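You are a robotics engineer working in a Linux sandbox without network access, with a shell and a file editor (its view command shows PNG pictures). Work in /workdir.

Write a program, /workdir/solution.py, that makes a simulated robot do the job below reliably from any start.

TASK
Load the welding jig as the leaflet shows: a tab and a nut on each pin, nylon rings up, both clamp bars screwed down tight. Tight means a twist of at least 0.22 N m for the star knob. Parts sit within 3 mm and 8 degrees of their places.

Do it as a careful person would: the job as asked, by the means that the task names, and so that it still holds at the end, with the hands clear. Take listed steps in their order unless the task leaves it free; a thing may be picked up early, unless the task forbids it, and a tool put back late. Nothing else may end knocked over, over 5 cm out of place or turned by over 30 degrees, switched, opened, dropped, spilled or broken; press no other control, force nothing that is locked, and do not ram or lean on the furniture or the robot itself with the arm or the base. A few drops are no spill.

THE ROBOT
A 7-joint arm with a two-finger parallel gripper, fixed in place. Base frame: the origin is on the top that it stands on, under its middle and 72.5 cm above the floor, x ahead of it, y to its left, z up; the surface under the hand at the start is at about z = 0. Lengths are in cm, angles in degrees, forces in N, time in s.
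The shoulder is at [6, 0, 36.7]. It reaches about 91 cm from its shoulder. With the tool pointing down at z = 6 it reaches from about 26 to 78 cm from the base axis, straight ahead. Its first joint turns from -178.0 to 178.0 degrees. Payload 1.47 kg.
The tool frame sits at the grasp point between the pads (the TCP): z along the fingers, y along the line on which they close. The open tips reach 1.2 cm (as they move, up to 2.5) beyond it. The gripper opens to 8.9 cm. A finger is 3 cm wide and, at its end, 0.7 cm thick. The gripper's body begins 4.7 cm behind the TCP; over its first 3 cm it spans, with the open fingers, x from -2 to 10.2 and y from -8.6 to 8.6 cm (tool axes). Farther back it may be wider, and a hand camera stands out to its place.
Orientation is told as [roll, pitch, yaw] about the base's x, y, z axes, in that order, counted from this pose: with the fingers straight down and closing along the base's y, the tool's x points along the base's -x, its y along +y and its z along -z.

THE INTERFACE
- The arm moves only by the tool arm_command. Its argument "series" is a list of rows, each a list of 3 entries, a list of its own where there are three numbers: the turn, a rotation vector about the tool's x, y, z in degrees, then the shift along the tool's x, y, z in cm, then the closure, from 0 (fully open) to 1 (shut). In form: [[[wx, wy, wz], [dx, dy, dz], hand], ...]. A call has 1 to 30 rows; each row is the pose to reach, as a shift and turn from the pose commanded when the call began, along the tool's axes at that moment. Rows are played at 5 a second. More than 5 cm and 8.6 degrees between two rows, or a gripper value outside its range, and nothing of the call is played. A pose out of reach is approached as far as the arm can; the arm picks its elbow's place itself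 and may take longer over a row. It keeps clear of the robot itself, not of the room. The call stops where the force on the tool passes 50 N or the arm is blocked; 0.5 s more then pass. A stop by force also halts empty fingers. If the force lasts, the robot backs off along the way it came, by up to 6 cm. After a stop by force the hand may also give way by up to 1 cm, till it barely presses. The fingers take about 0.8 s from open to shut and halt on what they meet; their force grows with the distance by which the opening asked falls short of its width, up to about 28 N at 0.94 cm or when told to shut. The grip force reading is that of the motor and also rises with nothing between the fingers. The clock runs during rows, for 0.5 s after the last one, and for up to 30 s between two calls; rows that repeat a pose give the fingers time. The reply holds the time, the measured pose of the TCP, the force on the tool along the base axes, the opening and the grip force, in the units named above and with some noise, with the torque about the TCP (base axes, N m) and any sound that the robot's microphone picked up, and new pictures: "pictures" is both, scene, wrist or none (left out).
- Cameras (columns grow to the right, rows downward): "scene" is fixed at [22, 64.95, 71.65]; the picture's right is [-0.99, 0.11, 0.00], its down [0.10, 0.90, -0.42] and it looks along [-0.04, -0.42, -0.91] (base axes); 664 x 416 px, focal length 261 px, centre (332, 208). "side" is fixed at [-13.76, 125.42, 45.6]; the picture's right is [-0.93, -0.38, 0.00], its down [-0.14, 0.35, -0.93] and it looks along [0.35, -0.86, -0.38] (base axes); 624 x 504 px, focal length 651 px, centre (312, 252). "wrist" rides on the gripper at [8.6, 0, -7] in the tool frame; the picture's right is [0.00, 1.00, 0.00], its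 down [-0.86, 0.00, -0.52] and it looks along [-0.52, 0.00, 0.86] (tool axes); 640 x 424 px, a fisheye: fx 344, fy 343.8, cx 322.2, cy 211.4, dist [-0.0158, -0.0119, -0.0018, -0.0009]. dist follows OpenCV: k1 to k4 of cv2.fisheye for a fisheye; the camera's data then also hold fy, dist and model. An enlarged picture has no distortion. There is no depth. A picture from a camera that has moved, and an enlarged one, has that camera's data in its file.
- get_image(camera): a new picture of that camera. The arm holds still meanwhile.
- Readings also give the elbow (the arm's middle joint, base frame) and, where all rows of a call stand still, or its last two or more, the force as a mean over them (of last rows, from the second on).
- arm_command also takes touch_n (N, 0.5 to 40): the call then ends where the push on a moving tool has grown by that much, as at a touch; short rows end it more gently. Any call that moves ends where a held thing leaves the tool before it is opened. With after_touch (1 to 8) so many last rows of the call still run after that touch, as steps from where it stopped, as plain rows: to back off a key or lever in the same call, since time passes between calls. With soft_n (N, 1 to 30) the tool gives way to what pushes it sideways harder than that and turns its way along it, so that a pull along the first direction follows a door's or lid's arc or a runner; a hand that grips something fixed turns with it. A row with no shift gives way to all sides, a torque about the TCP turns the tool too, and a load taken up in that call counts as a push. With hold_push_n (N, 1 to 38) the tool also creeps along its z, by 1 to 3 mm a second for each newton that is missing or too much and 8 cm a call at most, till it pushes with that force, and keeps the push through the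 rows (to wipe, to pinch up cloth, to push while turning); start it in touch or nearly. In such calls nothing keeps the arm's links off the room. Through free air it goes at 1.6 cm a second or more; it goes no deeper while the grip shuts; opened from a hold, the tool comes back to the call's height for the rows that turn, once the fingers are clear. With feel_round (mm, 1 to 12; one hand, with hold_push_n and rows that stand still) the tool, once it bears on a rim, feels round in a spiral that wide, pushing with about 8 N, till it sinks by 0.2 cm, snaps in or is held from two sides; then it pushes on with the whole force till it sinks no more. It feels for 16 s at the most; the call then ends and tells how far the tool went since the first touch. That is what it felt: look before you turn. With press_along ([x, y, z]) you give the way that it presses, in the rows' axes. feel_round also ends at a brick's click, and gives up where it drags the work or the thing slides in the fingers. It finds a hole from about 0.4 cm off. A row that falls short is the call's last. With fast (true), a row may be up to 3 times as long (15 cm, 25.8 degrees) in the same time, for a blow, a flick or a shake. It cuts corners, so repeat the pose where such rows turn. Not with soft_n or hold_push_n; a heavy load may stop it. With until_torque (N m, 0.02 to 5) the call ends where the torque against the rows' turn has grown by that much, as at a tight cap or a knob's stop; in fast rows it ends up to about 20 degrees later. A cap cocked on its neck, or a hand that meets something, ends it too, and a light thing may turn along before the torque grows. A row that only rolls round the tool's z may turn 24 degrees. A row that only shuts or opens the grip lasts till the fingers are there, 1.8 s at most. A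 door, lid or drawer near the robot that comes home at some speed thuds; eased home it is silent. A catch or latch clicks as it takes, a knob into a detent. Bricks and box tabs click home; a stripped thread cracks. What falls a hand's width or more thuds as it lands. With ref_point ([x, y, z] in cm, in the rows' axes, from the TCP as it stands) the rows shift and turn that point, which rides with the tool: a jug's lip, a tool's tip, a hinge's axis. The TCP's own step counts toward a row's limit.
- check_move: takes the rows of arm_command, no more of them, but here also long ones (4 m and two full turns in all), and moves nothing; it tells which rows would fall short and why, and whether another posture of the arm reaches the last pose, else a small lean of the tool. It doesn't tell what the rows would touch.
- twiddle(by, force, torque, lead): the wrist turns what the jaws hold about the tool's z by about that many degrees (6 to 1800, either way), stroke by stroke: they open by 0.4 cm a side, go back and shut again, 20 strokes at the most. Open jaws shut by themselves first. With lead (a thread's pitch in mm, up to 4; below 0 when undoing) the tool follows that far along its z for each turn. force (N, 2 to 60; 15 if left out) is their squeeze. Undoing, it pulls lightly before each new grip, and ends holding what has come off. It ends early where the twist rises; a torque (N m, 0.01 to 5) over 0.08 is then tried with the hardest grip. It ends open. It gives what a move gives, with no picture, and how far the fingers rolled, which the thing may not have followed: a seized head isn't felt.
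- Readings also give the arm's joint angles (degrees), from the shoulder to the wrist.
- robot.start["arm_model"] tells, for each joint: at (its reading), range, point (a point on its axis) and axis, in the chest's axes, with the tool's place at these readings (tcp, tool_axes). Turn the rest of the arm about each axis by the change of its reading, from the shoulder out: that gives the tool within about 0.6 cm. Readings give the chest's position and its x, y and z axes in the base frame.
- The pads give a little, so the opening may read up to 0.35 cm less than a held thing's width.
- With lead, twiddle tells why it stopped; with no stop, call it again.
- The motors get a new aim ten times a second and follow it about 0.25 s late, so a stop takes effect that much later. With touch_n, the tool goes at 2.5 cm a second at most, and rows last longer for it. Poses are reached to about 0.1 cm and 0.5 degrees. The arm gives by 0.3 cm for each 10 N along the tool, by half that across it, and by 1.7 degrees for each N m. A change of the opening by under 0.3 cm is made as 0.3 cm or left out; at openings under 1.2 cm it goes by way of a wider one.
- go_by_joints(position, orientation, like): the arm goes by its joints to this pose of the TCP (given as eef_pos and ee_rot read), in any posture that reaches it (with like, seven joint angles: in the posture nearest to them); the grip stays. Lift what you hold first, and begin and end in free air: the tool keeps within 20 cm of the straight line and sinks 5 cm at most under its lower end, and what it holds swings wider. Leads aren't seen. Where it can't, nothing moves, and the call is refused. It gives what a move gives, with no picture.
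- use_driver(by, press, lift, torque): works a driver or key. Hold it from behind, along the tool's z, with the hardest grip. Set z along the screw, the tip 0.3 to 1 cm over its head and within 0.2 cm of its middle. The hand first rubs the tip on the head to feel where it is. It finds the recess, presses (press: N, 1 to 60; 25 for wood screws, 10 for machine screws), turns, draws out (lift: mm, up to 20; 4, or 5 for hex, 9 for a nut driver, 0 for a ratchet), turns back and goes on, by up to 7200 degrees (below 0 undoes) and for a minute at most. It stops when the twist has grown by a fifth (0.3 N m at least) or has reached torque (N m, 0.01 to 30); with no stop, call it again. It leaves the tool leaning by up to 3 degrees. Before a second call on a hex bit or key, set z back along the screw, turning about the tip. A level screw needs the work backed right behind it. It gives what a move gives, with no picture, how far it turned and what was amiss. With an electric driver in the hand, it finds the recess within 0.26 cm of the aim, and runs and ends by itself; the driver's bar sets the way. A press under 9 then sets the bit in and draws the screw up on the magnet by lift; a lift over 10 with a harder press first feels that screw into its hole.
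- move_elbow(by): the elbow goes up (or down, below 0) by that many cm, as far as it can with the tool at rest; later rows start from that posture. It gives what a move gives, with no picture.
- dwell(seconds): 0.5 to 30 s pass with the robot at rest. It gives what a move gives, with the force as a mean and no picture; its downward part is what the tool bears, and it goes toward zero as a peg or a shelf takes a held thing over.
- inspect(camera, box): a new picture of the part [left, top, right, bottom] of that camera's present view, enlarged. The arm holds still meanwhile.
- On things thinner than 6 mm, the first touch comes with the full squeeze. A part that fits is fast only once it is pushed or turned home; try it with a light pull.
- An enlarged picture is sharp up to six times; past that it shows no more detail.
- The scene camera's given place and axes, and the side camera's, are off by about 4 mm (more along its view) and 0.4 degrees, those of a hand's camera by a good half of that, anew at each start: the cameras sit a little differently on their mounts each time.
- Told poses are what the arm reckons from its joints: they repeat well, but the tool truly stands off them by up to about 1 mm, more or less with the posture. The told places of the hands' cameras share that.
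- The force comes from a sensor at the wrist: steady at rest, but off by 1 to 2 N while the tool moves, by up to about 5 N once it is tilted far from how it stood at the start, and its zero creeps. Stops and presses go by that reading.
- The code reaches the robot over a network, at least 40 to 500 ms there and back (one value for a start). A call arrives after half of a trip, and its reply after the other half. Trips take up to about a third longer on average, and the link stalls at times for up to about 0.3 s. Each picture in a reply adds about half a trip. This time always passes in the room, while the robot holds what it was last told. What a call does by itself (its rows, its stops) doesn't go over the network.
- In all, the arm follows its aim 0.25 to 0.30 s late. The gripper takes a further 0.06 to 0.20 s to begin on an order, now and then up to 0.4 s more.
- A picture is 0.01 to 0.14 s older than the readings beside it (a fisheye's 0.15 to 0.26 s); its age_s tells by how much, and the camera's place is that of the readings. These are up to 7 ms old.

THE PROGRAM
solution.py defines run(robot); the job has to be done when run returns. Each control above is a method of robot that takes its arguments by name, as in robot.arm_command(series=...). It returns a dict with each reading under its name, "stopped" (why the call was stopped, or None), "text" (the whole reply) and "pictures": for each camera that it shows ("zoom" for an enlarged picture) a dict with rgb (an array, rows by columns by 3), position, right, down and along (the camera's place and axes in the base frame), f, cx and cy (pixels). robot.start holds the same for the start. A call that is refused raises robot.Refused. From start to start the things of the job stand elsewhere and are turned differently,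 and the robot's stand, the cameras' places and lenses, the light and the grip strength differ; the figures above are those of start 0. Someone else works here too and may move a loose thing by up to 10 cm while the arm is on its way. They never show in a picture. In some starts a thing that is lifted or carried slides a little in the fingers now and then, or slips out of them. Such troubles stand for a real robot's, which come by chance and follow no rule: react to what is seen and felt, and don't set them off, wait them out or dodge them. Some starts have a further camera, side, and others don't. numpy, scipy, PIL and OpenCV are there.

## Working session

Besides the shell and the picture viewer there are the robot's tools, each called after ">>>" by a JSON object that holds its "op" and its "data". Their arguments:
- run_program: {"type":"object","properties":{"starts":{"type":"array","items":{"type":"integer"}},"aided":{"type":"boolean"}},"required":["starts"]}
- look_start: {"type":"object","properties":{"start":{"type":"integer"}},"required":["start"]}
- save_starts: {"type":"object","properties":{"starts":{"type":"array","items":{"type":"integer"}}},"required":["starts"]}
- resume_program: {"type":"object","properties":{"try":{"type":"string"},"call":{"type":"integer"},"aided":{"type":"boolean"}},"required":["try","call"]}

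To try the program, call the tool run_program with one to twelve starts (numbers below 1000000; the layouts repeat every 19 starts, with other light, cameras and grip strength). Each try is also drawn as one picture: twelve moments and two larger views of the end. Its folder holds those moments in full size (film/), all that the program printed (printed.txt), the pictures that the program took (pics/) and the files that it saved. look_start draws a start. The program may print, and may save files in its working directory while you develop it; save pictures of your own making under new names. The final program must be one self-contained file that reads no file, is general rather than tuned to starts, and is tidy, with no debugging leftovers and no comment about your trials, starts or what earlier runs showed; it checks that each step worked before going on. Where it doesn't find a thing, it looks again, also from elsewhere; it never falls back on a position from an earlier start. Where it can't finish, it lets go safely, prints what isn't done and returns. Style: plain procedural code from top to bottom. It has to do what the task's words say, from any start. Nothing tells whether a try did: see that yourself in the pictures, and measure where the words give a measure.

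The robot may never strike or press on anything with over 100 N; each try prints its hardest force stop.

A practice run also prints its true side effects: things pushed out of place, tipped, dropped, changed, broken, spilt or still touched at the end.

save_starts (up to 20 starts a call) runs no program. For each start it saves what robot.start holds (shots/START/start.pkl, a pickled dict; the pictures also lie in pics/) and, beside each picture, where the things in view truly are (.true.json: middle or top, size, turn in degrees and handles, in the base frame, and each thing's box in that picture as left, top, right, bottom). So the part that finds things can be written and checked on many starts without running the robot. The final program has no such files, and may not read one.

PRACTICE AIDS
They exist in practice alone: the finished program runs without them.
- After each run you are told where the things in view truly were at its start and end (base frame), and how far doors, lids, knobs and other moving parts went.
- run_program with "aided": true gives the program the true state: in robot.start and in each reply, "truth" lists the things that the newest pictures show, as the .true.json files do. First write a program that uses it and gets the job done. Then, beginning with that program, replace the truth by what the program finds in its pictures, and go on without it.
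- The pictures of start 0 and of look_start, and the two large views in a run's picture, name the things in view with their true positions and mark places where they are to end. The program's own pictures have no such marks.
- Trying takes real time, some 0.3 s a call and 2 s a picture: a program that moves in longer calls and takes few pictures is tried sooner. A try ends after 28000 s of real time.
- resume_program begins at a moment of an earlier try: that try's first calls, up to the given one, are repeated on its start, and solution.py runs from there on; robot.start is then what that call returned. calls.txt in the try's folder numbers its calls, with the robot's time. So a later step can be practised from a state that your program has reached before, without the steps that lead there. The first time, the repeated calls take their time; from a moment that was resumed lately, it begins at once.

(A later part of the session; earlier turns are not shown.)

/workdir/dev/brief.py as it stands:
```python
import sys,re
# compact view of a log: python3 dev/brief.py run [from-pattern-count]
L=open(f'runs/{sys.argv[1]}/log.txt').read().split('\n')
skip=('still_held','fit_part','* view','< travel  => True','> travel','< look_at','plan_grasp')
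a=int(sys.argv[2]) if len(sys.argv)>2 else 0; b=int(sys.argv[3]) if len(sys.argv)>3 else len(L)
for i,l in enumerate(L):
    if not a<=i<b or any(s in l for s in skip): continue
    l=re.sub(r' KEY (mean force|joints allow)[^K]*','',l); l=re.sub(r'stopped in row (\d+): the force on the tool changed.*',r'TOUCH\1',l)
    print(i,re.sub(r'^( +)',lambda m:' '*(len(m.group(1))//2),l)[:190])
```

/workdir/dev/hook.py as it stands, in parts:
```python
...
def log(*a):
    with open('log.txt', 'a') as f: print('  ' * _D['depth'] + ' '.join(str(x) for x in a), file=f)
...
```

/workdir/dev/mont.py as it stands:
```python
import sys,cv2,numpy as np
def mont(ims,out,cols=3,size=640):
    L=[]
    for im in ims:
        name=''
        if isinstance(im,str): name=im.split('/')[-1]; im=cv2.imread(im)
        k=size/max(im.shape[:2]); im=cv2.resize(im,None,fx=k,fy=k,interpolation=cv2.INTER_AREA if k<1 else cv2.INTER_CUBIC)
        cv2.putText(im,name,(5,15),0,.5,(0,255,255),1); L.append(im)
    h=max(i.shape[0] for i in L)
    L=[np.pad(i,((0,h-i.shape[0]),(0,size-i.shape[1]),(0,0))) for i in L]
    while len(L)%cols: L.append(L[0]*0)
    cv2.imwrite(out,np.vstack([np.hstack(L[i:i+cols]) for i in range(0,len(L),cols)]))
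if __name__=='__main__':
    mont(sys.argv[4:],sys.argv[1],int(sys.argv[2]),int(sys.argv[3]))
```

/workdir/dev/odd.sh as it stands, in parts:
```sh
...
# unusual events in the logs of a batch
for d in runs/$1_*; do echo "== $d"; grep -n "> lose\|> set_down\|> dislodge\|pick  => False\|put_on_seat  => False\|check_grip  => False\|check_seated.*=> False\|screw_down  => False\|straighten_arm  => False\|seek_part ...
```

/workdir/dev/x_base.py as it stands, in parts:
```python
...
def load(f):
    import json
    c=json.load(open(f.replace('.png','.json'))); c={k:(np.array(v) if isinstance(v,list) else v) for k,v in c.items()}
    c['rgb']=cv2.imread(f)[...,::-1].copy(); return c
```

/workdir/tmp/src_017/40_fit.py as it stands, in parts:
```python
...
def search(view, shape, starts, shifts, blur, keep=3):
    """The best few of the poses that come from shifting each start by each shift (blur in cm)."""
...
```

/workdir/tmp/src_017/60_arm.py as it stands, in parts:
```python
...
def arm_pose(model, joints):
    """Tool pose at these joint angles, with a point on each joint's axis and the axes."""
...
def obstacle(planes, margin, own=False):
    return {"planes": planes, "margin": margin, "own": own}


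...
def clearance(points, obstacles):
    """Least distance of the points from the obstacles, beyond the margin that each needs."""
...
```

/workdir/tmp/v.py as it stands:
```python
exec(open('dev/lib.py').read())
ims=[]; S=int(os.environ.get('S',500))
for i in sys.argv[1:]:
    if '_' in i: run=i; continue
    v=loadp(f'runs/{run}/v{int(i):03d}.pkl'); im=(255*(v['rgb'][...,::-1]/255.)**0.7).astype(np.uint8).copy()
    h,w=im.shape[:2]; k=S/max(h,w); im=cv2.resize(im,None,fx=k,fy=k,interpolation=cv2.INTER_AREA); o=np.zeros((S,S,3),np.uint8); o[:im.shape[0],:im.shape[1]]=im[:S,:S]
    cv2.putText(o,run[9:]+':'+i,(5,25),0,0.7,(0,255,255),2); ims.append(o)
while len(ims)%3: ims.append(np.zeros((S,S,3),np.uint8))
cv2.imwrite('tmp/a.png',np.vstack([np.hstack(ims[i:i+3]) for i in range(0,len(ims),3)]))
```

View /workdir/tmp/a.png

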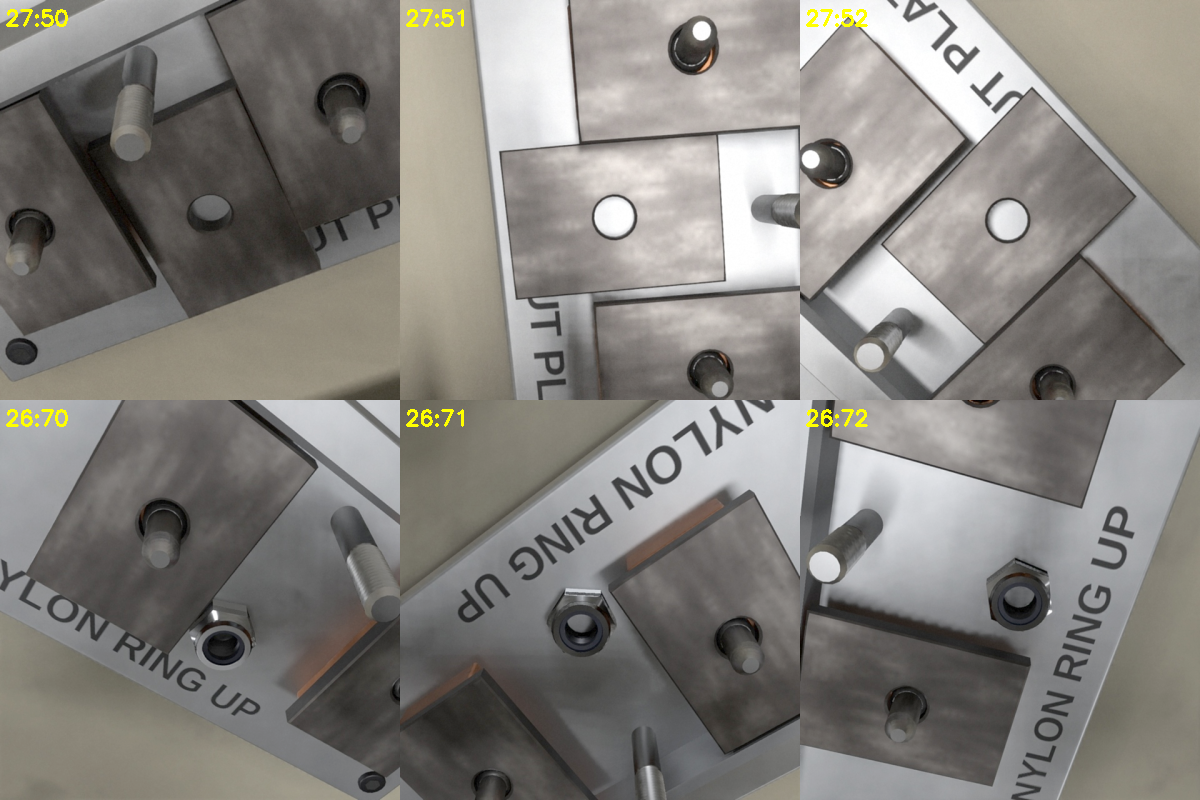

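```bash
cd /workdir && sed -n 502,508p runs/018_start26/log.txt | cut -c1-420; S=400 python3 tmp/v.py 018_start26 56 63;  python3 dev/brief.py 018_start28 2222 2385 | grep -v "look_at\|w8.8\|search_spot\|check " | cut -c1-200
```

```text
  > pick <nut [27.13 -4.29 2.20 | az 6.5 lean 0.0]> [37.39 2.80 4.00 | az -135.1 lean 0.0]
    - plan_grasp <nut [27.13 -4.29 2.20 | az 6.5 lean 0.0]> [37.39 2.80 4.00 | az -135.1 lean 0.0] => {tool: [26.62 -5.48 4.88 | az -113.5 lean 40.0], cost: 62.66, width: 1.64, grip: [0.73 0.00 2.88 | az -113.9 lean 40.0], square: True, spread: 1.64, opening: 2.44, hover: [25.28 -8.56 8.88 | az -113.5 lean 40.0], exit: ([26.62 -5.48 4.88 | az -113.5 lean 40.0], [25.28 -8.56 8.88 | az -113.5 lean 40.0]), direct: True}
    > travel [25.28 -8.56 8.88 | az -113.5 lean 40.0] ([26.62 -5.48 4.88 | az -113.5 lean 40.0], [26.62 -5.48 4.88 | az -113.5 lean 40.0], [25.28 -8.56 8.88 | az -113.5 lean 40.0])
      . t495 [25.27 -8.54 8.88 | az -113.5 lean 40.3] w2.45 F [0.5, -1.0, -0.6] M [0.18, 0.03, 0.07] J [27, 33, -73, 160, 73, 73, -1]  g0
    < travel  => True 
    * view63 f1841
    - fit_part view63 nut ([27.13 -4.29 2.20 | az -23.5 lean 0.0], [27.13 -4.29 2.20 | az -18.5 lean 0.0], [27.13 -4.29 2.20 | az -13.5 lean 0.0], [27.13 -4.29 2.20 | az -8.5 lean 0.0], [27.13 -4.29 2.20 | az -3.5 lean 0.0] ..12) 1.10 => ([27.45 -2.98 2.20 | az 30.5 lean 0.0], 0.41) 
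2222  < set_down  => True (22.7s)
2223  > pick <nut [40.73 22.35 0.60 | az 4.0 lean 0.0]> [24.62 29.53 4.00 | az -90.0 lean 0.0]
2226    . t2980 [39.04 18.84 7.02 | az -116.1 lean 40.0] w3.23 F [0.0, -0.5, 0.0] M [0.07, -0.01, 0.01] J [4, 20, 15, 148, 127, 28, 9]  g0
2230   - look_again <nut [40.73 22.35 0.60 | az 4.0 lean 0.0]> => True 
2232   . t2985 [38.94 18.77 7.01 | az -116.1 lean 40.0] w3.23 F [0.0, -0.4, -0.1] M [0.07, 0.0, 0.0] J [4, 19, 15, 149, 127, 28, 9]  g0
2233   . t2987 [39.82 20.27 5.04 | az -116.0 lean 40.1] w3.23 F [-0.1, -0.6, 0.0] M [0.09, -0.01, 0.01] J [6, 25, 14, 144, 131, 28, 5]  g0
2234   . t2989 [40.41 21.76 3.01 | az -115.6 lean 40.0] w3.23 F [-0.2, -0.7, 0.0] M [0.09, -0.01, 0.01] J [9, 31, 13, 140, 134, 28, 2]  g0
2235   . t2991 [40.41 21.76 3.00 | az -115.6 lean 40.0] w1.64 F [-0.3, -0.6, 0.0] M [0.08, -0.02, -0.01] J [9, 31, 13, 140, 134, 28, 2]  g28
2236   . t2995 [38.94 18.74 7.01 | az -115.6 lean 40.0] w1.64 F [-0.1, -0.4, -0.2] M [0.09, -0.01, 0.0] J [4, 19, 15, 149, 126, 28, 10]  g28
2238  < pick  => True (4.6s)
2239  > set_down [24.62 29.53 4.00 | az -90.0 lean 0.0]
2240   - plan_set_down [24.62 29.53 4.00 | az -90.0 lean 0.0] => [38.13 25.99 2.55 | az -54.5 lean 60.0] 
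2242    . t3003 [38.19 26.03 6.61 | az -54.2 lean 60.0] w1.64 F [0.7, -0.2, 0.0] M [-0.02, 0.1, -0.16] J [98, 52, -36, 117, -26, 54, 142]  g28
2243    . t3005 [38.16 26.05 6.62 | az -54.1 lean 59.9] w1.64 F [-0.1, -0.7, -0.2] M [0.01, 0.04, -0.04] J [98, 52, -36, 118, -26, 54, 142]  g28
2246   . t3007 [38.08 25.98 4.04 | az -54.0 lean 60.0] w1.64 F [0.1, -0.5, -0.2] M [0.0, 0.04, -0.07] J [97, 56, -34, 116, -25, 52, 143]  g28
2247   . t3010 [38.12 25.99 2.60 | az -54.1 lean 59.9] w1.64 F [-0.3, -0.3, 0.5] M [-0.02, 0.01, -0.06] J [96, 58, -33, 114, -25, 52, 144] TOUCH12
2249   . t3012 [38.13 25.99 2.60 | az -54.1 lean 59.9] w3.16 F [0.0, -0.3, -0.1] M [-0.03, 0.03, -0.06] J [96, 58, -33, 114, -25, 52, 144]  g0
2250   . t3014 [38.10 25.97 6.57 | az -54.1 lean 59.9] w3.16 F [0.0, -0.6, 0.0] M [0.0, 0.03, -0.05] J [98, 52, -36, 118, -26, 54, 142]  g0
2251   > lose <nut [39.61 24.03 0.60 | az 30.1 lean 0.0]> [39.61 24.03  0.6 ]
2252    . t3016 [38.09 25.99 9.61 | az -54.1 lean 59.9] w3.96 F [0.0, -0.7, -0.2] M [0.0, 0.01, -0.05] J [100, 47, -38, 120, -27, 56, 141]  g0
2253    > seek_part nut [39.61 24.03  0.  ]
2274      - locate nut (view252, view253, view254) [39.61 24.03  2.  ] 4 => ((0.66, [41.09 22.35 0.51 | az 14.1 lean 1.1]), (0.66, [41.09 22.35 0.51 | az 14.1 lean 1.1]), (0.66, [41.09 22.35 0.51
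2296      - locate nut (view255, view256, view257) [41.09 22.35  2.  ] 2 => ((0.64, [41.08 22.33 0.52 | az 15.0 lean 0.2]), (0.64, [41.08 22.33 0.52 | az 15.0 lean 0.2]), (0.64, [41.08 22.33 0.52
2298    < seek_part  => True (22.2s)
2299   < lose  => None (22.2s)
2300  < set_down  => True (23.0s)
2301  > pick <nut [41.08 22.33 0.60 | az 15.0 lean 0.0]> [24.62 29.53 4.00 | az -90.0 lean 0.0]
2304    . t3093 [40.08 18.60 7.03 | az -104.9 lean 40.1] w3.23 F [-0.3, -0.7, 0.2] M [0.08, -0.04, 0.0] J [0, 21, 16, 145, 106, 29, 16]  g0
2308   - look_again <nut [41.08 22.33 0.60 | az 15.0 lean 0.0]> => True 
2310   . t3097 [39.99 18.52 7.03 | az -105.7 lean 40.1] w3.23 F [-0.3, -0.5, 0.3] M [0.06, -0.02, -0.01] J [0, 21, 16, 146, 108, 29, 16]  g0
2311   . t3099 [40.46 20.11 5.00 | az -105.7 lean 40.1] w3.23 F [-0.2, -0.8, 0.2] M [0.1, -0.02, 0.0] J [2, 27, 16, 142, 113, 28, 11]  g0
2312   . t3102 [40.93 21.73 3.01 | az -106.4 lean 39.6] w3.23 F [-0.4, -0.8, 0.3] M [0.08, -0.04, -0.01] J [5, 32, 16, 138, 117, 26, 8]  g0
2313   . t3104 [40.94 21.74 3.04 | az -106.3 lean 39.7] w1.64 F [-0.2, -0.7, 0.3] M [0.08, -0.04, -0.01] J [5, 32, 16, 138, 117, 26, 8]  g28
2314   . t3107 [39.99 18.47 7.04 | az -106.1 lean 40.1] w1.64 F [-0.4, -0.8, 0.0] M [0.1, -0.04, -0.01] J [0, 21, 16, 146, 108, 29, 16]  g28
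2316  < pick  => True (3.8s)
2317  > set_down [24.62 29.53 4.00 | az -90.0 lean 0.0]
2318   - plan_set_down [24.62 29.53 4.00 | az -90.0 lean 0.0] => [38.16 26.04 2.55 | az -54.5 lean 60.0] 
2320    . t3115 [38.17 26.04 6.58 | az -54.5 lean 60.1] w1.64 F [-0.1, -0.3, -0.3] M [-0.02, 0.01, -0.08] J [100, 53, -38, 117, -24, 54, 140]  g28
2321    . t3117 [38.19 26.06 6.61 | az -54.5 lean 60.0] w1.64 F [-0.2, -0.7, 0.0] M [0.04, 0.03, -0.01] J [100, 53, -38, 117, -24, 54, 140]  g28
2324   . t3119 [38.14 26.08 3.98 | az -54.5 lean 60.0] w1.64 F [-0.3, -0.7, 0.0] M [0.03, 0.02, 0.0] J [98, 57, -36, 115, -23, 52, 141]  g28
2325   . t3123 [38.20 26.02 2.58 | az -54.5 lean 60.1] w1.64 F [-0.5, -0.8, 1.4] M [0.05, 0.05, -0.02] J [98, 59, -35, 114, -22, 51, 142] TOUCH12
2327   . t3125 [38.20 26.02 2.58 | az -54.5 lean 60.1] w3.16 F [-0.3, -0.8, 0.1] M [0.04, 0.03, 0.0] J [98, 59, -35, 114, -22, 51, 142]  g0
2328   . t3127 [38.14 26.00 6.59 | az -54.4 lean 60.0] w3.16 F [0.0, -0.7, 0.2] M [0.04, 0.04, -0.03] J [100, 53, -38, 118, -24, 53, 140]  g0
2329   > lose <nut [39.65 23.99 0.60 | az 29.9 lean 0.0]> [39.65 23.99  0.6 ]
2330    . t3129 [38.18 26.02 9.61 | az -54.4 lean 60.0] w3.96 F [-0.2, -0.6, 0.0] M [0.02, 0.02, -0.03] J [102, 48, -40, 120, -25, 56, 139]  g0
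2331    > seek_part nut [39.65 23.99  0.  ]
2352      - locate nut (view259, view260, view261) [39.65 23.99  2.  ] 4 => ((0.64, [41.13 22.24 0.51 | az 9.8 lean 0.9]), (0.64, [41.13 22.24 0.51 | az -50.1 lean 0.9]), (0.64, [41.13 22.24 0.51
2374      - locate nut (view262, view263, view264) [41.13 22.24  2.  ] 2 => ((0.61, [41.14 22.23 0.54 | az 9.7 lean 0.5]), (0.61, [41.14 22.23 0.54 | az -50.3 lean 0.4]), (0.61, [41.14 22.23 0.54
2376    < seek_part  => True (23.1s)
2377   < lose  => None (23.1s)
2378  < set_down  => True (24.1s)
2379  > pick <nut [41.14 22.23 0.60 | az 9.7 lean 0.0]> [24.62 29.53 4.00 | az -90.0 lean 0.0]
2382    . t3206 [39.78 18.54 7.02 | az -110.4 lean 39.9] w3.23 F [-0.1, -0.6, 0.1] M [0.08, -0.01, 0.03] J [2, 21, 16, 147, 115, 28, 14]  g0
```

View /workdir/tmp/a.png

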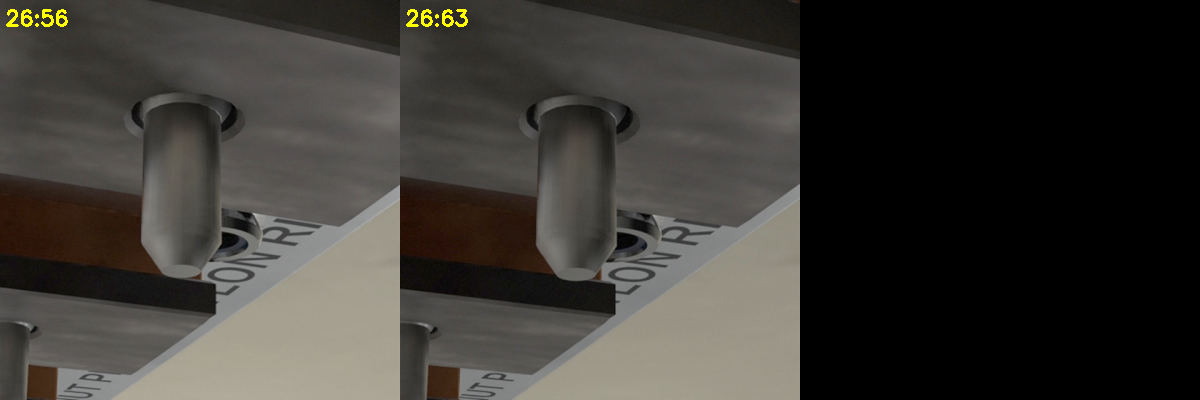

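```bash
cd /workdir && cat > tmp/q.py <<'E'
import re,glob,sys
for f in sorted(glob.glob('runs/01[678]_*/log.txt')):
    L=open(f).read().split('\n'); out=[]
    for i,l in enumerate(L):
        if 'seek_part  => True' in l:
            m=re.search(r'locate (\w+) .*=> \(\(([\d.]+), \[([^|]*)\| az \S+ lean (\S+)\]',L[i-2])
            if m:
                # did a pick follow successfully at this place
                p=[float(x) for x in m.group(3).split()]; ok='-'
                for k in range(i,min(len(L),i+3000)):
                    mm=re.search(r'> pick <\w+ \[(\S+) (\S+) ',L[k])
                    if mm and abs(float(mm.group(1))-p[0])+abs(float(mm.group(2))-p[1])<0.5:
                        ok=next((('Y' if 'True' in x else 'n') for x in L[k:] if '< pick' in x),'?'); break
                out.append('%s %s z%.1f l%.0f %s'%(m.group(1),m.group(2),p[2],float(m.group(4)),ok))
    from itertools import groupby
    print(f[5:16],'; '.join(out[:9]+(['...']+out[-6:] if len(out)>15 else out[9:])))
E
python3 tmp/q.py; grep -n "locate nut" runs/018_start26/log.txt | grep -E "\(\(0\.(4[5-9]|[5-9])" | cut -c1-140 | sed -n '5,12p'; grep -n "locate tab" runs/018_start27/log.txt | grep -E "\(\(0\.(4[5-9]|[5-9])" | cut -c1-140 | sed -n '7,12p'
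```

```text
016_start10 tab 0.78 z0.2 l1 Y
016_start12 tab 0.73 z2.3 l1 n
016_start13 
016_start14 
016_start15 nut 0.72 z0.5 l0 Y; knob 0.79 z1.3 l1 Y
016_start16 tab 0.59 z3.1 l1 -; bar 0.65 z0.7 l0 Y
016_start17 
016_start6/ 
016_start9/ 
017_start12 knob 0.73 z1.3 l4 Y
017_start14 
017_start15 tab 0.70 z3.1 l1 -
017_start19 tab 0.69 z1.0 l13 Y
017_start20 bar 0.85 z0.6 l0 Y
017_start21 
017_start22 
017_start23 bar 0.86 z0.7 l0 Y
018_start24 nut 0.71 z0.6 l0 Y; bar 0.87 z0.7 l0 Y; bar 0.51 z3.9 l72 Y; bar 0.90 z0.7 l0 Y; knob 0.73 z1.3 l1 Y; knob 0.65 z1.8 l94 Y; knob 0.75 z1.4 l1 n; knob 0.77 z1.4 l1 Y; knob 0.67 z1.8 l94 Y
018_start25 tab 0.77 z0.2 l1 Y; nut 0.60 z2.1 l1 Y; nut 0.62 z0.6 l3 Y; bar 0.71 z4.0 l0 -; bar 0.81 z0.7 l1 n; knob 0.78 z1.3 l0 Y; knob 0.66 z1.4 l58 Y
018_start26 nut 0.74 z2.1 l0 n; nut 0.72 z2.1 l1 n; nut 0.71 z2.1 l0 n; nut 0.46 z3.1 l75 n; nut 0.54 z1.9 l104 n; nut 0.51 z2.5 l71 n; nut 0.51 z2.5 l71 n; nut 0.50 z0.6 l105 n; nut 0.48 z1.9 l103 n; nut 0.45 z2.1 l104 n; nut 0.53 z1.0 l107 n; nut 0.46 z1.6 l71 n
018_start27 tab 0.62 z2.8 l28 n; tab 0.70 z1.9 l1 n; tab 0.70 z1.9 l1 n; tab 0.55 z3.1 l74 n; tab 0.47 z4.1 l74 n; tab 0.52 z3.3 l74 n; tab 0.45 z7.8 l71 n; tab 0.46 z3.4 l78 n; tab 0.51 z3.0 l89 n
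018_start28 tab 0.67 z0.7 l11 Y; nut 0.73 z2.2 l1 Y; nut 0.47 z5.4 l74 -; nut 0.65 z0.6 l0 Y; nut 0.64 z0.5 l0 Y; nut 0.64 z0.5 l0 Y; nut 0.65 z0.5 l0 Y; nut 0.64 z0.5 l0 Y; nut 0.64 z0.5 l0 Y; ...; nut 0.64 z0.5 l0 Y; nut 0.62 z0.5 l0 Y; nut 0.62 z0.5 l0 Y; nut 0.61 z0.5 l1 Y; nut 0.63 z0.5 l0 Y; nut 0.64 z0.6 l0 -
018_start29 tab 0.66 z2.3 l2 Y; nut 0.64 z0.6 l1 Y; nut 0.62 z0.6 l0 Y; nut 0.54 z0.5 l1 Y; nut 0.55 z0.5 l1 Y; nut 0.57 z0.5 l0 Y; nut 0.56 z0.5 l1 Y; nut 0.56 z0.5 l1 Y; nut 0.56 z0.5 l1 Y; ...; nut 0.56 z0.5 l1 Y; nut 0.56 z0.8 l90 Y; nut 0.55 z0.8 l91 Y; bar 0.83 z1.6 l10 Y; knob 0.46 z1.1 l55 n; knob 0.69 z1.4 l60 Y
018_start30 nut 0.68 z0.5 l1 Y; nut 0.67 z0.5 l1 Y; knob 0.75 z1.4 l1 Y; knob 0.64 z1.8 l94 Y; knob 0.78 z1.4 l1 Y; knob 0.64 z1.7 l94 Y; knob 0.77 z1.2 l3 Y
018_start31 tab 0.75 z2.0 l1 n; nut 0.65 z0.3 l2 Y; nut 0.56 z4.1 l1 Y; nut 0.56 z3.8 l1 -; nut 0.56 z3.9 l1 Y; knob 0.69 z1.2 l0 Y; knob 0.65 z1.6 l94 Y; knob 0.66 z1.4 l59 Y
475:          - locate nut (view57, view58, view59) [27.13 -4.3   2.  ] 4 => ((0.66, [27.13 -4.30 2.13 | az 7.0 lean 0.5]), (0.66, [27.13 -4
497:          - locate nut (view60, view61, view62) [27.13 -4.3   2.  ] 2 => ((0.71, [27.13 -4.29 2.12 | az 6.5 lean 0.3]), (0.71, [27.13 -4
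1267:          - locate nut (view151, view152, view153) [ 27.1  -26.92   2.  ] 11 => ((0.45, [37.65 -27.31 6.94 | az 171.8 lean 70.3]), (0.3
1331:          - locate nut (view160, view161, view162) [ 37.76 -23.23   2.  ] 2 => ((0.46, [38.38 -24.45 3.11 | az -134.9 lean 75.4]), (0.4
1585:          - locate nut (view194, view195, view196) [ 33.11 -40.91   2.  ] 2 => ((0.54, [31.36 -42.00 1.85 | az -137.1 lean 104.3]), (0.
1806:          - locate nut (view215, view216, view217) [ 31.36 -42.     2.  ] 11 => ((0.45, [21.66 -50.96 1.37 | az -140.2 lean 90.3]), (0.
1920:          - locate nut (view224, view225, view226) [ 36.62 -45.55   2.  ] 2 => ((0.51, [35.86 -45.46 2.54 | az 130.0 lean 70.9]), (0.48
2099:          - locate nut (view236, view237, view238) [ 36.69 -45.63   2.  ] 2 => ((0.51, [35.94 -45.55 2.47 | az 132.1 lean 71.0]), (0.48
824:          - locate tab (view101, view102, view103) [44.98 -4.99  2.  ] 2 => ((0.55, [46.46 -3.36 3.07 | az 81.5 lean 73.8]), (0.52, [46.
892:          - locate tab (view107, view108, view109) [45.02 -2.73  2.  ] 2 => ((0.47, [46.84 -2.23 4.07 | az 64.5 lean 74.1]), (0.44, [46.
935:          - locate tab (view110, view111, view112) [46.84 -2.23  2.  ] 4 => ((0.46, [45.32 -2.46 1.51 | az 93.2 lean 73.5]), (0.44, [44.
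977:          - locate tab (view116, view117, view118) [45.09 -5.67  2.  ] 2 => ((0.52, [46.53 -3.54 3.30 | az 84.1 lean 73.7]), (0.52, [46.
1029:          - locate tab (view119, view120, view121) [46.53 -3.54  2.  ] 4 => ((0.50, [45.38 -1.12 1.53 | az 93.2 lean 72.1]), (0.47, [45
1116:          - locate tab (view128, view129, view130) [46.53 -3.54  2.  ] 11 => ((0.45, [46.70 -1.91 2.96 | az 86.1 lean 69.5]), (0.44, [4
```

```bash
cd /workdir && grep -l "blocked" runs/01[5-8]_*/log.txt; grep -n "blocked" runs/018_start29/log.txt | sed -E 's/^([0-9]+): */\1 /' | cut -c1-260 | head; n=$(grep -n "blocked" runs/018_start29/log.txt | head -1 | cut -d: -f1); sed -n $((n-12)),$((n+6))p runs/018_start29/log.txt | sed -E 's/^ *//' | cut -c1-200
```

```text
runs/016_start12/log.txt
runs/017_start12/log.txt
runs/018_start26/log.txt
runs/018_start29/log.txt
4893 . t6090 [10.56 -14.16 21.26 | az 56.0 lean 20.9] w8.87 F [-1.0, 1.5, -1.3] M [-0.16, -0.19, -0.1] J [-88, -47, -1, 173, 11, 72, -150] stopped in row 7: the arm was blocked (arm near the robot's body); the commanded pose is now the measured one g0 KEY stop
4894 . t6092 [10.53 -14.16 21.20 | az 56.0 lean 20.9] w8.87 F [-1.0, 1.7, -1.0] M [-0.22, -0.19, -0.1] J [-88, -47, -1, 173, 11, 71, -150] the arm was blocked (arm near the robot's body); the commanded pose is now the measured one g0 KEY the forearm leant on s
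4901 . t6093 [10.53 -14.16 21.21 | az 56.0 lean 20.9] w8.87 F [-0.9, 1.6, -1.2] M [-0.2, -0.18, -0.09] J [-88, -47, -1, 173, 11, 71, -150] stopped in row 1: the arm was blocked (forearm on the robot's body); the commanded pose is now the measured one g0 KEY th
4902 . t6094 [10.53 -14.16 21.21 | az 56.0 lean 20.9] w8.87 F [-0.9, 1.6, -1.1] M [-0.2, -0.17, -0.09] J [-88, -47, -1, 173, 11, 71, -150] the arm was blocked (forearm on the robot's body); the commanded pose is now the measured one g0 KEY the forearm leant on
4907 . t6096 [10.53 -14.16 21.21 | az 56.0 lean 20.9] w8.87 F [-0.9, 1.6, -1.1] M [-0.19, -0.19, -0.09] J [-88, -47, -1, 173, 11, 71, -150] stopped in row 1: the arm was blocked (forearm on the robot's body); the commanded pose is now the measured one g0 KEY t
4908 . t6097 [10.51 -14.14 21.17 | az 56.0 lean 20.9] w8.87 F [-1.0, 1.5, -1.2] M [-0.18, -0.19, -0.1] J [-88, -47, -1, 173, 11, 71, -150] the arm was blocked (forearm on the robot's body); the commanded pose is now the measured one g0 KEY the forearm leant on
4913 . t6098 [10.49 -14.14 21.16 | az 56.0 lean 20.9] w8.87 F [-1.0, 1.4, -1.2] M [-0.16, -0.19, -0.09] J [-88, -47, -1, 173, 11, 71, -150] stopped in row 1: the arm was blocked (forearm on the robot's body); the commanded pose is now the measured one g0 KEY t
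4914 . t6100 [10.49 -14.13 21.13 | az 56.0 lean 20.9] w8.87 F [-1.0, 1.5, -1.2] M [-0.17, -0.2, -0.1] J [-88, -47, -1, 173, 11, 71, -150] the arm was blocked (forearm on the robot's body); the commanded pose is now the measured one g0 KEY the forearm leant on 
4923 . t6108 [10.48 -14.13 21.11 | az 56.0 lean 20.9] w8.87 F [-1.0, 1.4, -1.1] M [-0.16, -0.19, -0.09] J [-88, -47, -1, 173, 11, 71, -150] stopped in row 3: the arm was blocked (forearm on the robot's body); the commanded pose is now the measured one g0 KEY t
. t6079 [31.16 -30.04 45.11 | az -49.2 lean 9.9] w8.87 F [-0.5, 1.4, -1.5] M [-0.27, -0.08, -0.02] J [-19, -25, -21, 121, -16, 75, 13]  g0
. t6081 [33.01 -32.16 35.92 | az -50.1 lean 0.2] w8.87 F [-0.6, 1.5, -1.4] M [-0.25, -0.11, -0.01] J [-48, -10, -1, 122, 0, 67, 0]  g0
< straighten_arm  => True 
. t6087 [10.57 -14.11 14.61 | az 56.1 lean 21.1] w8.87 F [-0.9, 1.6, -1.1] M [-0.18, -0.18, -0.09] J [-86, -32, -1, 178, 14, 51, -154]  g0
< travel  => True 
< look_at  => True 
* view516 f1331
> look_at [ 13.23 -10.02   2.  ] 16.40 10 (-110, -80, -50, -30) slanted=True
< look_at  => False 
> look_at [ 13.23 -10.02   2.  ] 22.40 10 (-110, -80, -50, -30) slanted=True
> travel [17.90 -8.65 14.75 | az -164.2 lean 21.0]
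> straighten_arm 
. t6090 [10.56 -14.16 21.26 | az 56.0 lean 20.9] w8.87 F [-1.0, 1.5, -1.3] M [-0.16, -0.19, -0.1] J [-88, -47, -1, 173, 11, 72, -150] stopped in row 7: the arm was blocked (arm near the robot's body);
. t6092 [10.53 -14.16 21.20 | az 56.0 lean 20.9] w8.87 F [-1.0, 1.7, -1.0] M [-0.22, -0.19, -0.1] J [-88, -47, -1, 173, 11, 71, -150] the arm was blocked (arm near the robot's body); the commanded pos
< straighten_arm  => False 
< travel  => False 
< look_at  => False 
> look_at [ 13.23 -10.02   2.  ] 29.40 10 (-110, -80, -50, -30) slanted=True
> travel [11.75 -15.67 21.43 | az -104.2 lean 9.0]
```

```bash
cd /workdir && for r in 016_start12 017_start12 018_start26; do echo == $r; grep -c blocked runs/$r/log.txt; n=$(grep -n "blocked" runs/$r/log.txt | head -1 | cut -d: -f1); sed -n $((n-4)),$((n+3))p runs/$r/log.txt | sed -E 's/^ *//; s/ M \[[^]]*\]//' | cut -c1-330; done; grep -n "leant" runs/01[5-8]_*/log.txt | cut -d: -f1 | uniq -c
```

```text
== 016_start12
1
! check 19 would fall short: row 6 (row 6: the arm would meet the robot's body; short by 1.2 cm and 7.0 degrees; another posture of the arm reaches the last pose)
! check 20 would fall short: row 5 (row 5: the arm would meet the robot's body; short by 1.1 cm and 6.0 degrees; another posture of the arm reaches the last pose)
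! check 20 would fall short: row 15 (row 15: the arm would meet the robot's body; short by 1.7 cm and 0.0 degrees; another posture of the arm reaches the last pose)
! check 20 would fall short: row 5 (row 5: the arm would meet the robot's body; short by 1.2 cm and 7.0 degrees; another posture of the arm reaches the last pose)
. t539 [26.66 1.50 9.85 | az -44.3 lean 10.5] w3.36 F [0.9, 0.0, 0.3] J [-149, 11, 144, 175, 0, 22, 39] stopped in row 18: the arm was blocked (arm near the robot's body); the commanded pose is now the measured one g0 KEY stopped in row 18: the arm was blocked (arm near the robot's body); the commanded pose is now the measured o
< travel  => False 
< pick  => False 
> pick <bar [18.83 -5.68 0.70 | az 97.7 lean 0.0]> [55.93 25.53 4.10 | az -135.0 lean 0.0]
== 017_start12
1
! check 19 would fall short: row 6 (row 6: the arm would meet the robot's body; short by 1.1 cm and 6.0 degrees; another posture of the arm reaches the last pose)
! check 20 would fall short: row 15 (row 15: the arm would meet the robot's body; short by 1.9 cm and 0.0 degrees; another posture of the arm reaches the last pose)
! check 20 would fall short: row 15 (row 15: the arm would meet the robot's body; short by 1.9 cm and 0.0 degrees; another posture of the arm reaches the last pose)
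! check 20 would fall short: row 5 (row 5: the arm would meet the robot's body; short by 1.1 cm and 6.0 degrees; another posture of the arm reaches the last pose)
. t461 [26.70 1.44 10.65 | az -44.3 lean 10.4] w3.36 F [0.3, -0.4, 0.1] J [-153, 14, 147, 175, -1, 24, 41] stopped in row 17: the arm was blocked (arm near the robot's body); the commanded pose is now the measured one g0 KEY stopped in row 17: the arm was blocked (arm near the robot's body); the commanded pose is now the measure
< travel  => False 
< pick  => False 
> pick <bar [18.85 -5.65 0.70 | az 97.7 lean 0.0]> [55.93 25.53 4.10 | az -135.0 lean 0.0]
== 018_start26
4
< look_at  => False 
> look_at [ 35.86 -45.46   2.  ] 24.80 10 (110, 80, 50, 30) slanted=True
> travel [35.92 -45.43 17.88 | az 53.3 lean 3.0]
. t2388 [35.38 -44.68 17.37 | az 42.4 lean 8.6] w8.84 F [-0.3, 0.4, -0.5] J [-55, 56, -13, 58, -159, -68, 66]  g0
. t2390 [34.08 -44.57 17.70 | az 48.7 lean 4.6] w8.84 F [-0.2, 0.4, -0.4] J [-50, 54, -21, 62, -156, -67, 58] stopped in row 4: the arm was blocked (forearm on something outside); the commanded pose is now the measured one g0 KEY the forearm leant on something, up to 50 N:  KEY hardest press of base, trunk or arm so far: 48 N KE
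< travel  => False 
> travel [35.93 -45.46 17.88 | az 23.3 lean 3.0]
. t2394 [34.86 -44.56 17.83 | az 23.2 lean 2.9] w8.84 F [0.0, 0.2, -0.6] J [-45, 54, -29, 65, -151, -66, 81] stopped in row 8: the arm was blocked (forearm on something outside); the commanded pose is now the measured one g0 KEY the forearm leant on something, up to 58 N:  KEY hardest press of base, trunk or arm so far: 58 N KEY
      4 runs/018_start26/log.txt
      9 runs/018_start29/log.txt
```

```bash
cd /workdir && cat > tmp/j.py <<'E'
import re,glob,numpy as np
np.set_printoptions(linewidth=200)
for f in sorted(glob.glob('runs/01[678]_*/log.txt')):
    J=np.array([[int(x) for x in m.split(',')] for m in re.findall(r' J \[([^\]]*)\]',open(f).read())])
    print(f[5:16],J.min(0),J.max(0))
E
python3 tmp/j.py; n=$(grep -n "blocked" runs/018_start26/log.txt | head -1 | cut -d: -f1); head -$n runs/018_start26/log.txt | grep " J \[" | tail -32 | sed -E 's/^ *//; s/ w[0-9.]+ F .* J / J /' | cut -c1-100; python3 -c "
import pickle;s=pickle.load(open('shots/0/start.pkl','rb'));print(s['arm_model'])"
```

```text
016_start10 [ -42  -82 -156   97  -79  -13 -140] [144  48 109 181 107  78 172]
016_start12 [-157  -90 -128   14 -154  -28 -164] [174  90 155 180 123  85 174]
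016_start13 [-155  -61  -28   31 -102   -9 -168] [ 47  86 155 175  70  78 158]
016_start14 [-141  -66  -89   49 -135  -94 -142] [147  85 144 174  86  87 176]
016_start15 [ -94  -79 -156   19 -159  -82 -133] [153  88 176 180  55  94 170]
016_start16 [-153  -53  -66   22  -61  -13 -138] [ 91  91 143 178  66  98 175]
016_start17 [-175  -32  -52   26 -110    3 -105] [ 23 103 141 174  49 108 155]
016_start6/ [-149  -65 -145   29 -172  -86 -161] [146  78 112 174  10  67 170]
016_start9/ [-124  -70 -129   23 -176  -81 -127] [175  87 104 180  28  70 176]
017_start12 [-173  -93 -129   17  -48  -14 -163] [143  83 175 179 126 102 131]
017_start14 [-142  -66  -23   47 -136  -85  -90] [ 71  92 145 174  46  87 142]
017_start15 [  -5  -31 -156   29 -158  -82 -129] [153  86  56 168  21  70 147]
017_start19 [-112  -47  -42   22  -91  -29 -139] [104  92 147 178  32  99 152]
017_start20 [-155 -114  -54   47 -114    5 -175] [131  81 142 175  63 155 159]
017_start21 [-159  -52  -71   68  -93   -4 -125] [ 70  95 149 179  83  95 134]
017_start22 [-167  -44 -162   35 -176  -81 -134] [158  82 112 177 134  74 176]
017_start23 [-176  -51  -52   29 -176  -60 -142] [ 69  83  80 173  74  78 176]
018_start24 [-175  -72 -152   23 -174  -83 -140] [119  94  87 176 108 100 174]
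018_start25 [-151  -95 -133   25 -171  -88 -145] [166  88 110 181 127  99 171]
018_start26 [-175 -102 -175   26 -176  -95 -172] [175 101 116 180 137 139 175]
018_start27 [-144  -97 -175   85 -176  -92 -172] [162  78 138 179 176 129 172]
018_start28 [-101  -43  -73   27 -176  -83 -171] [139  86 100 180 170  67 176]
018_start29 [ -88 -100 -149   59 -171  -93 -173] [174  87 110 181 172 122 166]
018_start30 [-175  -54 -165   27 -175  -86 -151] [ 95  85  86 178 104  97 174]
018_start31 [-150  -63 -147   21  -52  -84 -163] [142  87 155 172 148  93 145]
. t2171 [24.13 -49.95 36.18 | az -70.1 lean 24.8] J [-69, -5, -1, 126, 0, 34, 0]  g0
. t2173 [20.35 -39.43 35.94 | az -70.0 lean 0.1] J [-67, -10, -2, 123, 0, 67, 0]  g0
. t2179 [31.89 -41.34 20.16 | az 51.1 lean 2.8] J [-59, 13, 0, 121, 3, 45, -112]  g0
. t2186 [30.88 -41.98 20.11 | az -102.8 lean 2.9] J [-42, 12, -16, 125, 2, 40, 42]  g0
. t2190 [30.50 -42.09 20.13 | az -168.8 lean 3.1] J [-34, 15, -25, 121, 4, 45, 106]  g0
. t2217 [19.43 -43.93 11.50 | az -73.2 lean 44.9] J [-25, 50, -52, 153, -24, -59, 45]  g0
. t2219 [19.45 -43.93 10.02 | az -73.1 lean 44.9] J [-26, 53, -49, 151, -22, -61, 45]  g0
. t2225 [19.09 -49.96 10.14 | az -23.1 lean 2.8] J [-46, 67, -58, 80, -117, -65, 88]  g1
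. t2240 [13.34 -41.37 35.99 | az -80.1 lean 0.1] J [-30, 46, -87, 91, -133, -87, 140]  g0
. t2242 [17.43 -59.70 36.34 | az -69.9 lean 45.8] J [-42, 31, -65, 99, -100, -48, 105]  g0
. t2244 [9.47 -68.45 43.41 | az -81.6 lean 62.4] J [-56, 17, -42, 107, -66, -9, 69]  g0
. t2246 [3.76 -60.91 40.42 | az -94.5 lean 40.4] J [-60, 3, -28, 115, -33, 28, 34]  g0
. t2248 [13.31 -41.37 35.95 | az -79.8 lean 0.3] J [-80, -10, 0, 123, 0, 67, 0]  g0
. t2253 [22.37 -50.88 15.59 | az 177.0 lean 2.9] J [-69, 26, -1, 111, -2, 43, 113]  g0
. t2268 [35.09 -43.04 14.75 | az -56.2 lean 21.1] J [-77, 20, 17, 134, -34, 6, 26]  g0
. t2274 [33.43 -49.17 14.66 | az 23.8 lean 21.0] J [-118, 55, 60, 104, -34, 48, -71]  g0
. t2282 [20.36 -39.54 36.00 | az -70.0 lean 0.2] J [-172, 30, 114, 121, -28, 75, 23]  g0
. t2283 [20.36 -39.53 35.98 | az -70.0 lean 0.2] J [-171, 31, 114, 121, -29, 75, 24]  g0
. t2285 [20.99 -36.91 25.23 | az -67.5 lean 17.0] J [-138, 19, 77, 121, -20, 73, 17]  g0
. t2288 [19.60 -37.90 26.75 | az -70.2 lean 16.3] J [-99, 3, 33, 122, -9, 70, 7]  g0
. t2290 [20.41 -39.43 35.96 | az -69.8 lean 0.2] J [-67, -10, -2, 123, 0, 67, 0]  g0
. t2295 [35.80 -47.66 15.47 | az -166.0 lean 9.0] J [-59, 29, -1, 108, 14, 41, 94]  g0
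. t2308 [36.39 -44.83 15.62 | az -76.4 lean 2.9] J [-64, 25, 9, 114, -7, 38, 26]  g0
. t2316 [20.33 -39.52 35.99 | az -70.4 lean 0.3] J [-74, -10, 4, 122, 1, 67, 0]  g0
. t2321 [36.20 -46.16 15.62 | az 53.9 lean 3.0] J [-71, 29, 14, 107, -6, 44, -107]  g0
. t2330 [21.18 -39.96 36.04 | az -62.9 lean 0.3] J [-79, -9, 9, 121, 1, 67, -7]  g0
. t2331 [20.38 -39.49 35.99 | az -69.7 lean 0.2] J [-79, -10, 8, 123, 1, 67, -1]  g0
. t2336 [37.28 -45.33 15.58 | az -166.0 lean 3.1] J [-62, 29, 8, 107, -10, 45, 118]  g0
. t2374 [31.33 -38.43 20.01 | az -68.0 lean 51.7] J [-54, 1, -1, 146, -153, 20, 162]  g0
. t2379 [30.65 -37.59 9.99 | az -56.4 lean 56.8] J [-145, 69, 62, 151, -175, 50, 105]  g0
. t2388 [35.38 -44.68 17.37 | az 42.4 lean 8.6] J [-55, 56, -13, 58, -159, -68, 66]  g0
. t2390 [34.08 -44.57 17.70 | az 48.7 lean 4.6] J [-50, 54, -21, 62, -156, -67, 58] stopped in row 4
{'at': [98.98, 3.89, 6.65, 111.72, -0.5, 64.4, -74.16], 'range': [[-175.0, 175.0], [-116.0, 118.0], [-175.0, 175.0], [-3.0, 181.0], [-175.0, 175.0], [-95.0, 178.0], [-175.0, 175.0]], 'point': [[6.0, 0.0, 0.0], [6.0, 0.0, 0.0], [5.69, 1.96, 29.24], [4.28, 7.01, 28.88], [-5.0, 39.97, 21.08], [-5.0, 39.97, 21.08], [-7.07, 47.28, 11.39]], 'axis': [[0.0, 0.0, 1.0], [-0.9877, -0.1561, 0.0], [-0.0106, 0.067, 0.9977], [-0.9631, -0.2692, 0.0079], [-0.2461, 0.8678, -0.4318], [-0.9621, -0.2728, 0.0], [-0.0001, 0.0004, -1.0]], 'slides': [False, False, False, False, False, False, False], 'tcp': [-7.07, 47.29, -3.59], 'tool_axes': [[-1.0, 0.0002, 0.0001], [0.0002, 1.0, 0.0004], [-0.0001, 0.0004, -1.0]]}
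```

```bash
cd /workdir && cat > tmp/j2.py <<'E'
exec(open('dev/lib.py').read())
import re
for d in sorted(glob.glob(sys.argv[1])):
    try: job=pickle.load(open(d+'/job.pkl','rb'))
    except Exception as e: print(d,e); continue
    L=open(d+'/log.txt').read().split('\n'); out=[]
    obs=[o for o in job['fixed'] if not o['own']]+[obstacle(np.array([(0,0,1.0,0)]),0)]
    for i,l in enumerate(L):
        m=re.search(r' J \[([^\]]*)\]',l)
        if not m: continue
        J=np.array([int(x) for x in m.group(1).split(',')])
        P=arm_pose(job['model'],J)[1]
        c=clearance(np.vstack([np.linspace(P[3],P[5],10),P[6:7]]),obs)
        out.append((round(c,1),i,J.tolist(),P[3][2].round(),P[5][2].round()))
    out.sort(); print(d[5:],out[0],[o[0] for o in out[1:4]])
E
timeout 500 python3 tmp/j2.py 'runs/01[678]_*'
```

```text
016_start10 (np.float64(9.8), 655, [124, -29, -155, 142, -47, 15, 25], np.float64(60.0), np.float64(29.0)) [np.float64(9.9), np.float64(10.5), np.float64(12.1)]
016_start12 (np.float64(8.5), 1491, [-17, 59, 28, 71, -154, -28, 103], np.float64(48.0), np.float64(35.0)) [np.float64(8.6), np.float64(9.0), np.float64(9.0)]
016_start13 (np.float64(9.4), 592, [-14, 27, -17, 144, 40, 12, 24], np.float64(61.0), np.float64(28.0)) [np.float64(9.4), np.float64(9.7), np.float64(12.0)]
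016_start14 (np.float64(13.9), 686, [52, 53, -18, 91, 23, 39, -26], np.float64(50.0), np.float64(29.0)) [np.float64(13.9), np.float64(14.8), np.float64(14.8)]
016_start15 (np.float64(9.2), 803, [25, 33, -5, 129, 7, 57, 0], np.float64(58.0), np.float64(28.0)) [np.float64(9.2), np.float64(9.5), np.float64(9.7)]
016_start16 (np.float64(7.6), 679, [-39, 28, 4, 141, -14, 10, -54], np.float64(60.0), np.float64(28.0)) [np.float64(7.6), np.float64(8.2), np.float64(8.2)]
016_start17 (np.float64(6.3), 488, [-61, 28, -8, 143, 22, 9, 134], np.float64(60.0), np.float64(28.0)) [np.float64(6.3), np.float64(7.0), np.float64(7.9)]
016_start6 (np.float64(11.3), 625, [65, -39, -130, 143, -76, 30, 59], np.float64(57.0), np.float64(29.0)) [np.float64(11.3), np.float64(11.5), np.float64(11.6)]
016_start9 (np.float64(8.3), 654, [98, -65, -115, 141, -100, 46, 36], np.float64(47.0), np.float64(27.0)) [np.float64(8.3), np.float64(9.8), np.float64(11.8)]
017_start12 (np.float64(8.9), 426, [-151, -37, 138, 144, 75, 24, -95], np.float64(58.0), np.float64(27.0)) [np.float64(8.9), np.float64(9.1), np.float64(9.4)]
017_start14 (np.float64(13.8), 604, [43, 51, -7, 91, 9, 37, 71], np.float64(51.0), np.float64(29.0)) [np.float64(13.8), np.float64(14.9), np.float64(15.0)]
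017_start15 (np.float64(10.4), 379, [39, 47, 13, 103, -19, 31, -17], np.float64(53.0), np.float64(28.0)) [np.float64(10.4), np.float64(11.3), np.float64(11.3)]
017_start19 (np.float64(12.7), 533, [21, 21, 7, 164, 29, -5, -46], np.float64(62.0), np.float64(27.0)) [np.float64(12.7), np.float64(13.1), np.float64(13.9)]
017_start20 (np.float64(9.5), 669, [-79, 35, 39, 139, -63, 24, 37], np.float64(58.0), np.float64(29.0)) [np.float64(9.5), np.float64(10.0), np.float64(11.7)]
017_start21 (np.float64(7.6), 491, [-14, 32, -25, 139, 51, 16, 120], np.float64(59.0), np.float64(28.0)) [np.float64(7.6), np.float64(9.5), np.float64(11.3)]
017_start22 (np.float64(10.4), 96, [-167, -35, 106, 89, -145, -81, 150], np.float64(60.0), np.float64(61.0)) [np.float64(10.4), np.float64(10.4), np.float64(10.4)]
017_start23 (np.float64(12.7), 501, [-120, 20, 18, 145, -22, 16, -64], np.float64(63.0), np.float64(32.0)) [np.float64(14.3), np.float64(14.5), np.float64(14.9)]
018_start24 (np.float64(6.2), 1132, [0, 84, -67, 81, 48, 59, 80], np.float64(38.0), np.float64(26.0)) [np.float64(6.6), np.float64(6.6), np.float64(6.6)]
018_start25 (np.float64(7.9), 1884, [-43, 88, 77, 76, -51, 44, -51], np.float64(37.0), np.float64(30.0)) [np.float64(8.3), np.float64(10.9), np.float64(10.9)]
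018_start26 (np.float64(4.2), 2129, [-52, 58, -17, 55, -158, -70, 62], np.float64(48.0), np.float64(43.0)) [np.float64(4.6), np.float64(4.6), np.float64(5.0)]
018_start27 (np.float64(9.7), 1200, [18, 57, 24, 101, 116, -73, -15], np.float64(49.0), np.float64(22.0)) [np.float64(10.5), np.float64(11.0), np.float64(11.1)]
018_start28 (np.float64(8.0), 2539, [1, 30, 9, 129, 50, 45, 30], np.float64(60.0), np.float64(30.0)) [np.float64(8.5), np.float64(8.5), np.float64(8.7)]
018_start29 (np.float64(6.9), 832, [67, 87, 14, 61, 115, -86, -23], np.float64(33.0), np.float64(9.0)) [np.float64(7.5), np.float64(7.6), np.float64(7.6)]
018_start30 (np.float64(8.4), 368, [-33, 84, 5, 33, 5, 44, -31], np.float64(35.0), np.float64(26.0)) [np.float64(9.1), np.float64(9.4), np.float64(9.4)]
018_start31 (np.float64(8.9), 571, [-11, 25, -7, 150, 33, 5, -65], np.float64(61.0), np.float64(28.0)) [np.float64(8.9), np.float64(9.1), np.float64(9.3)]
```

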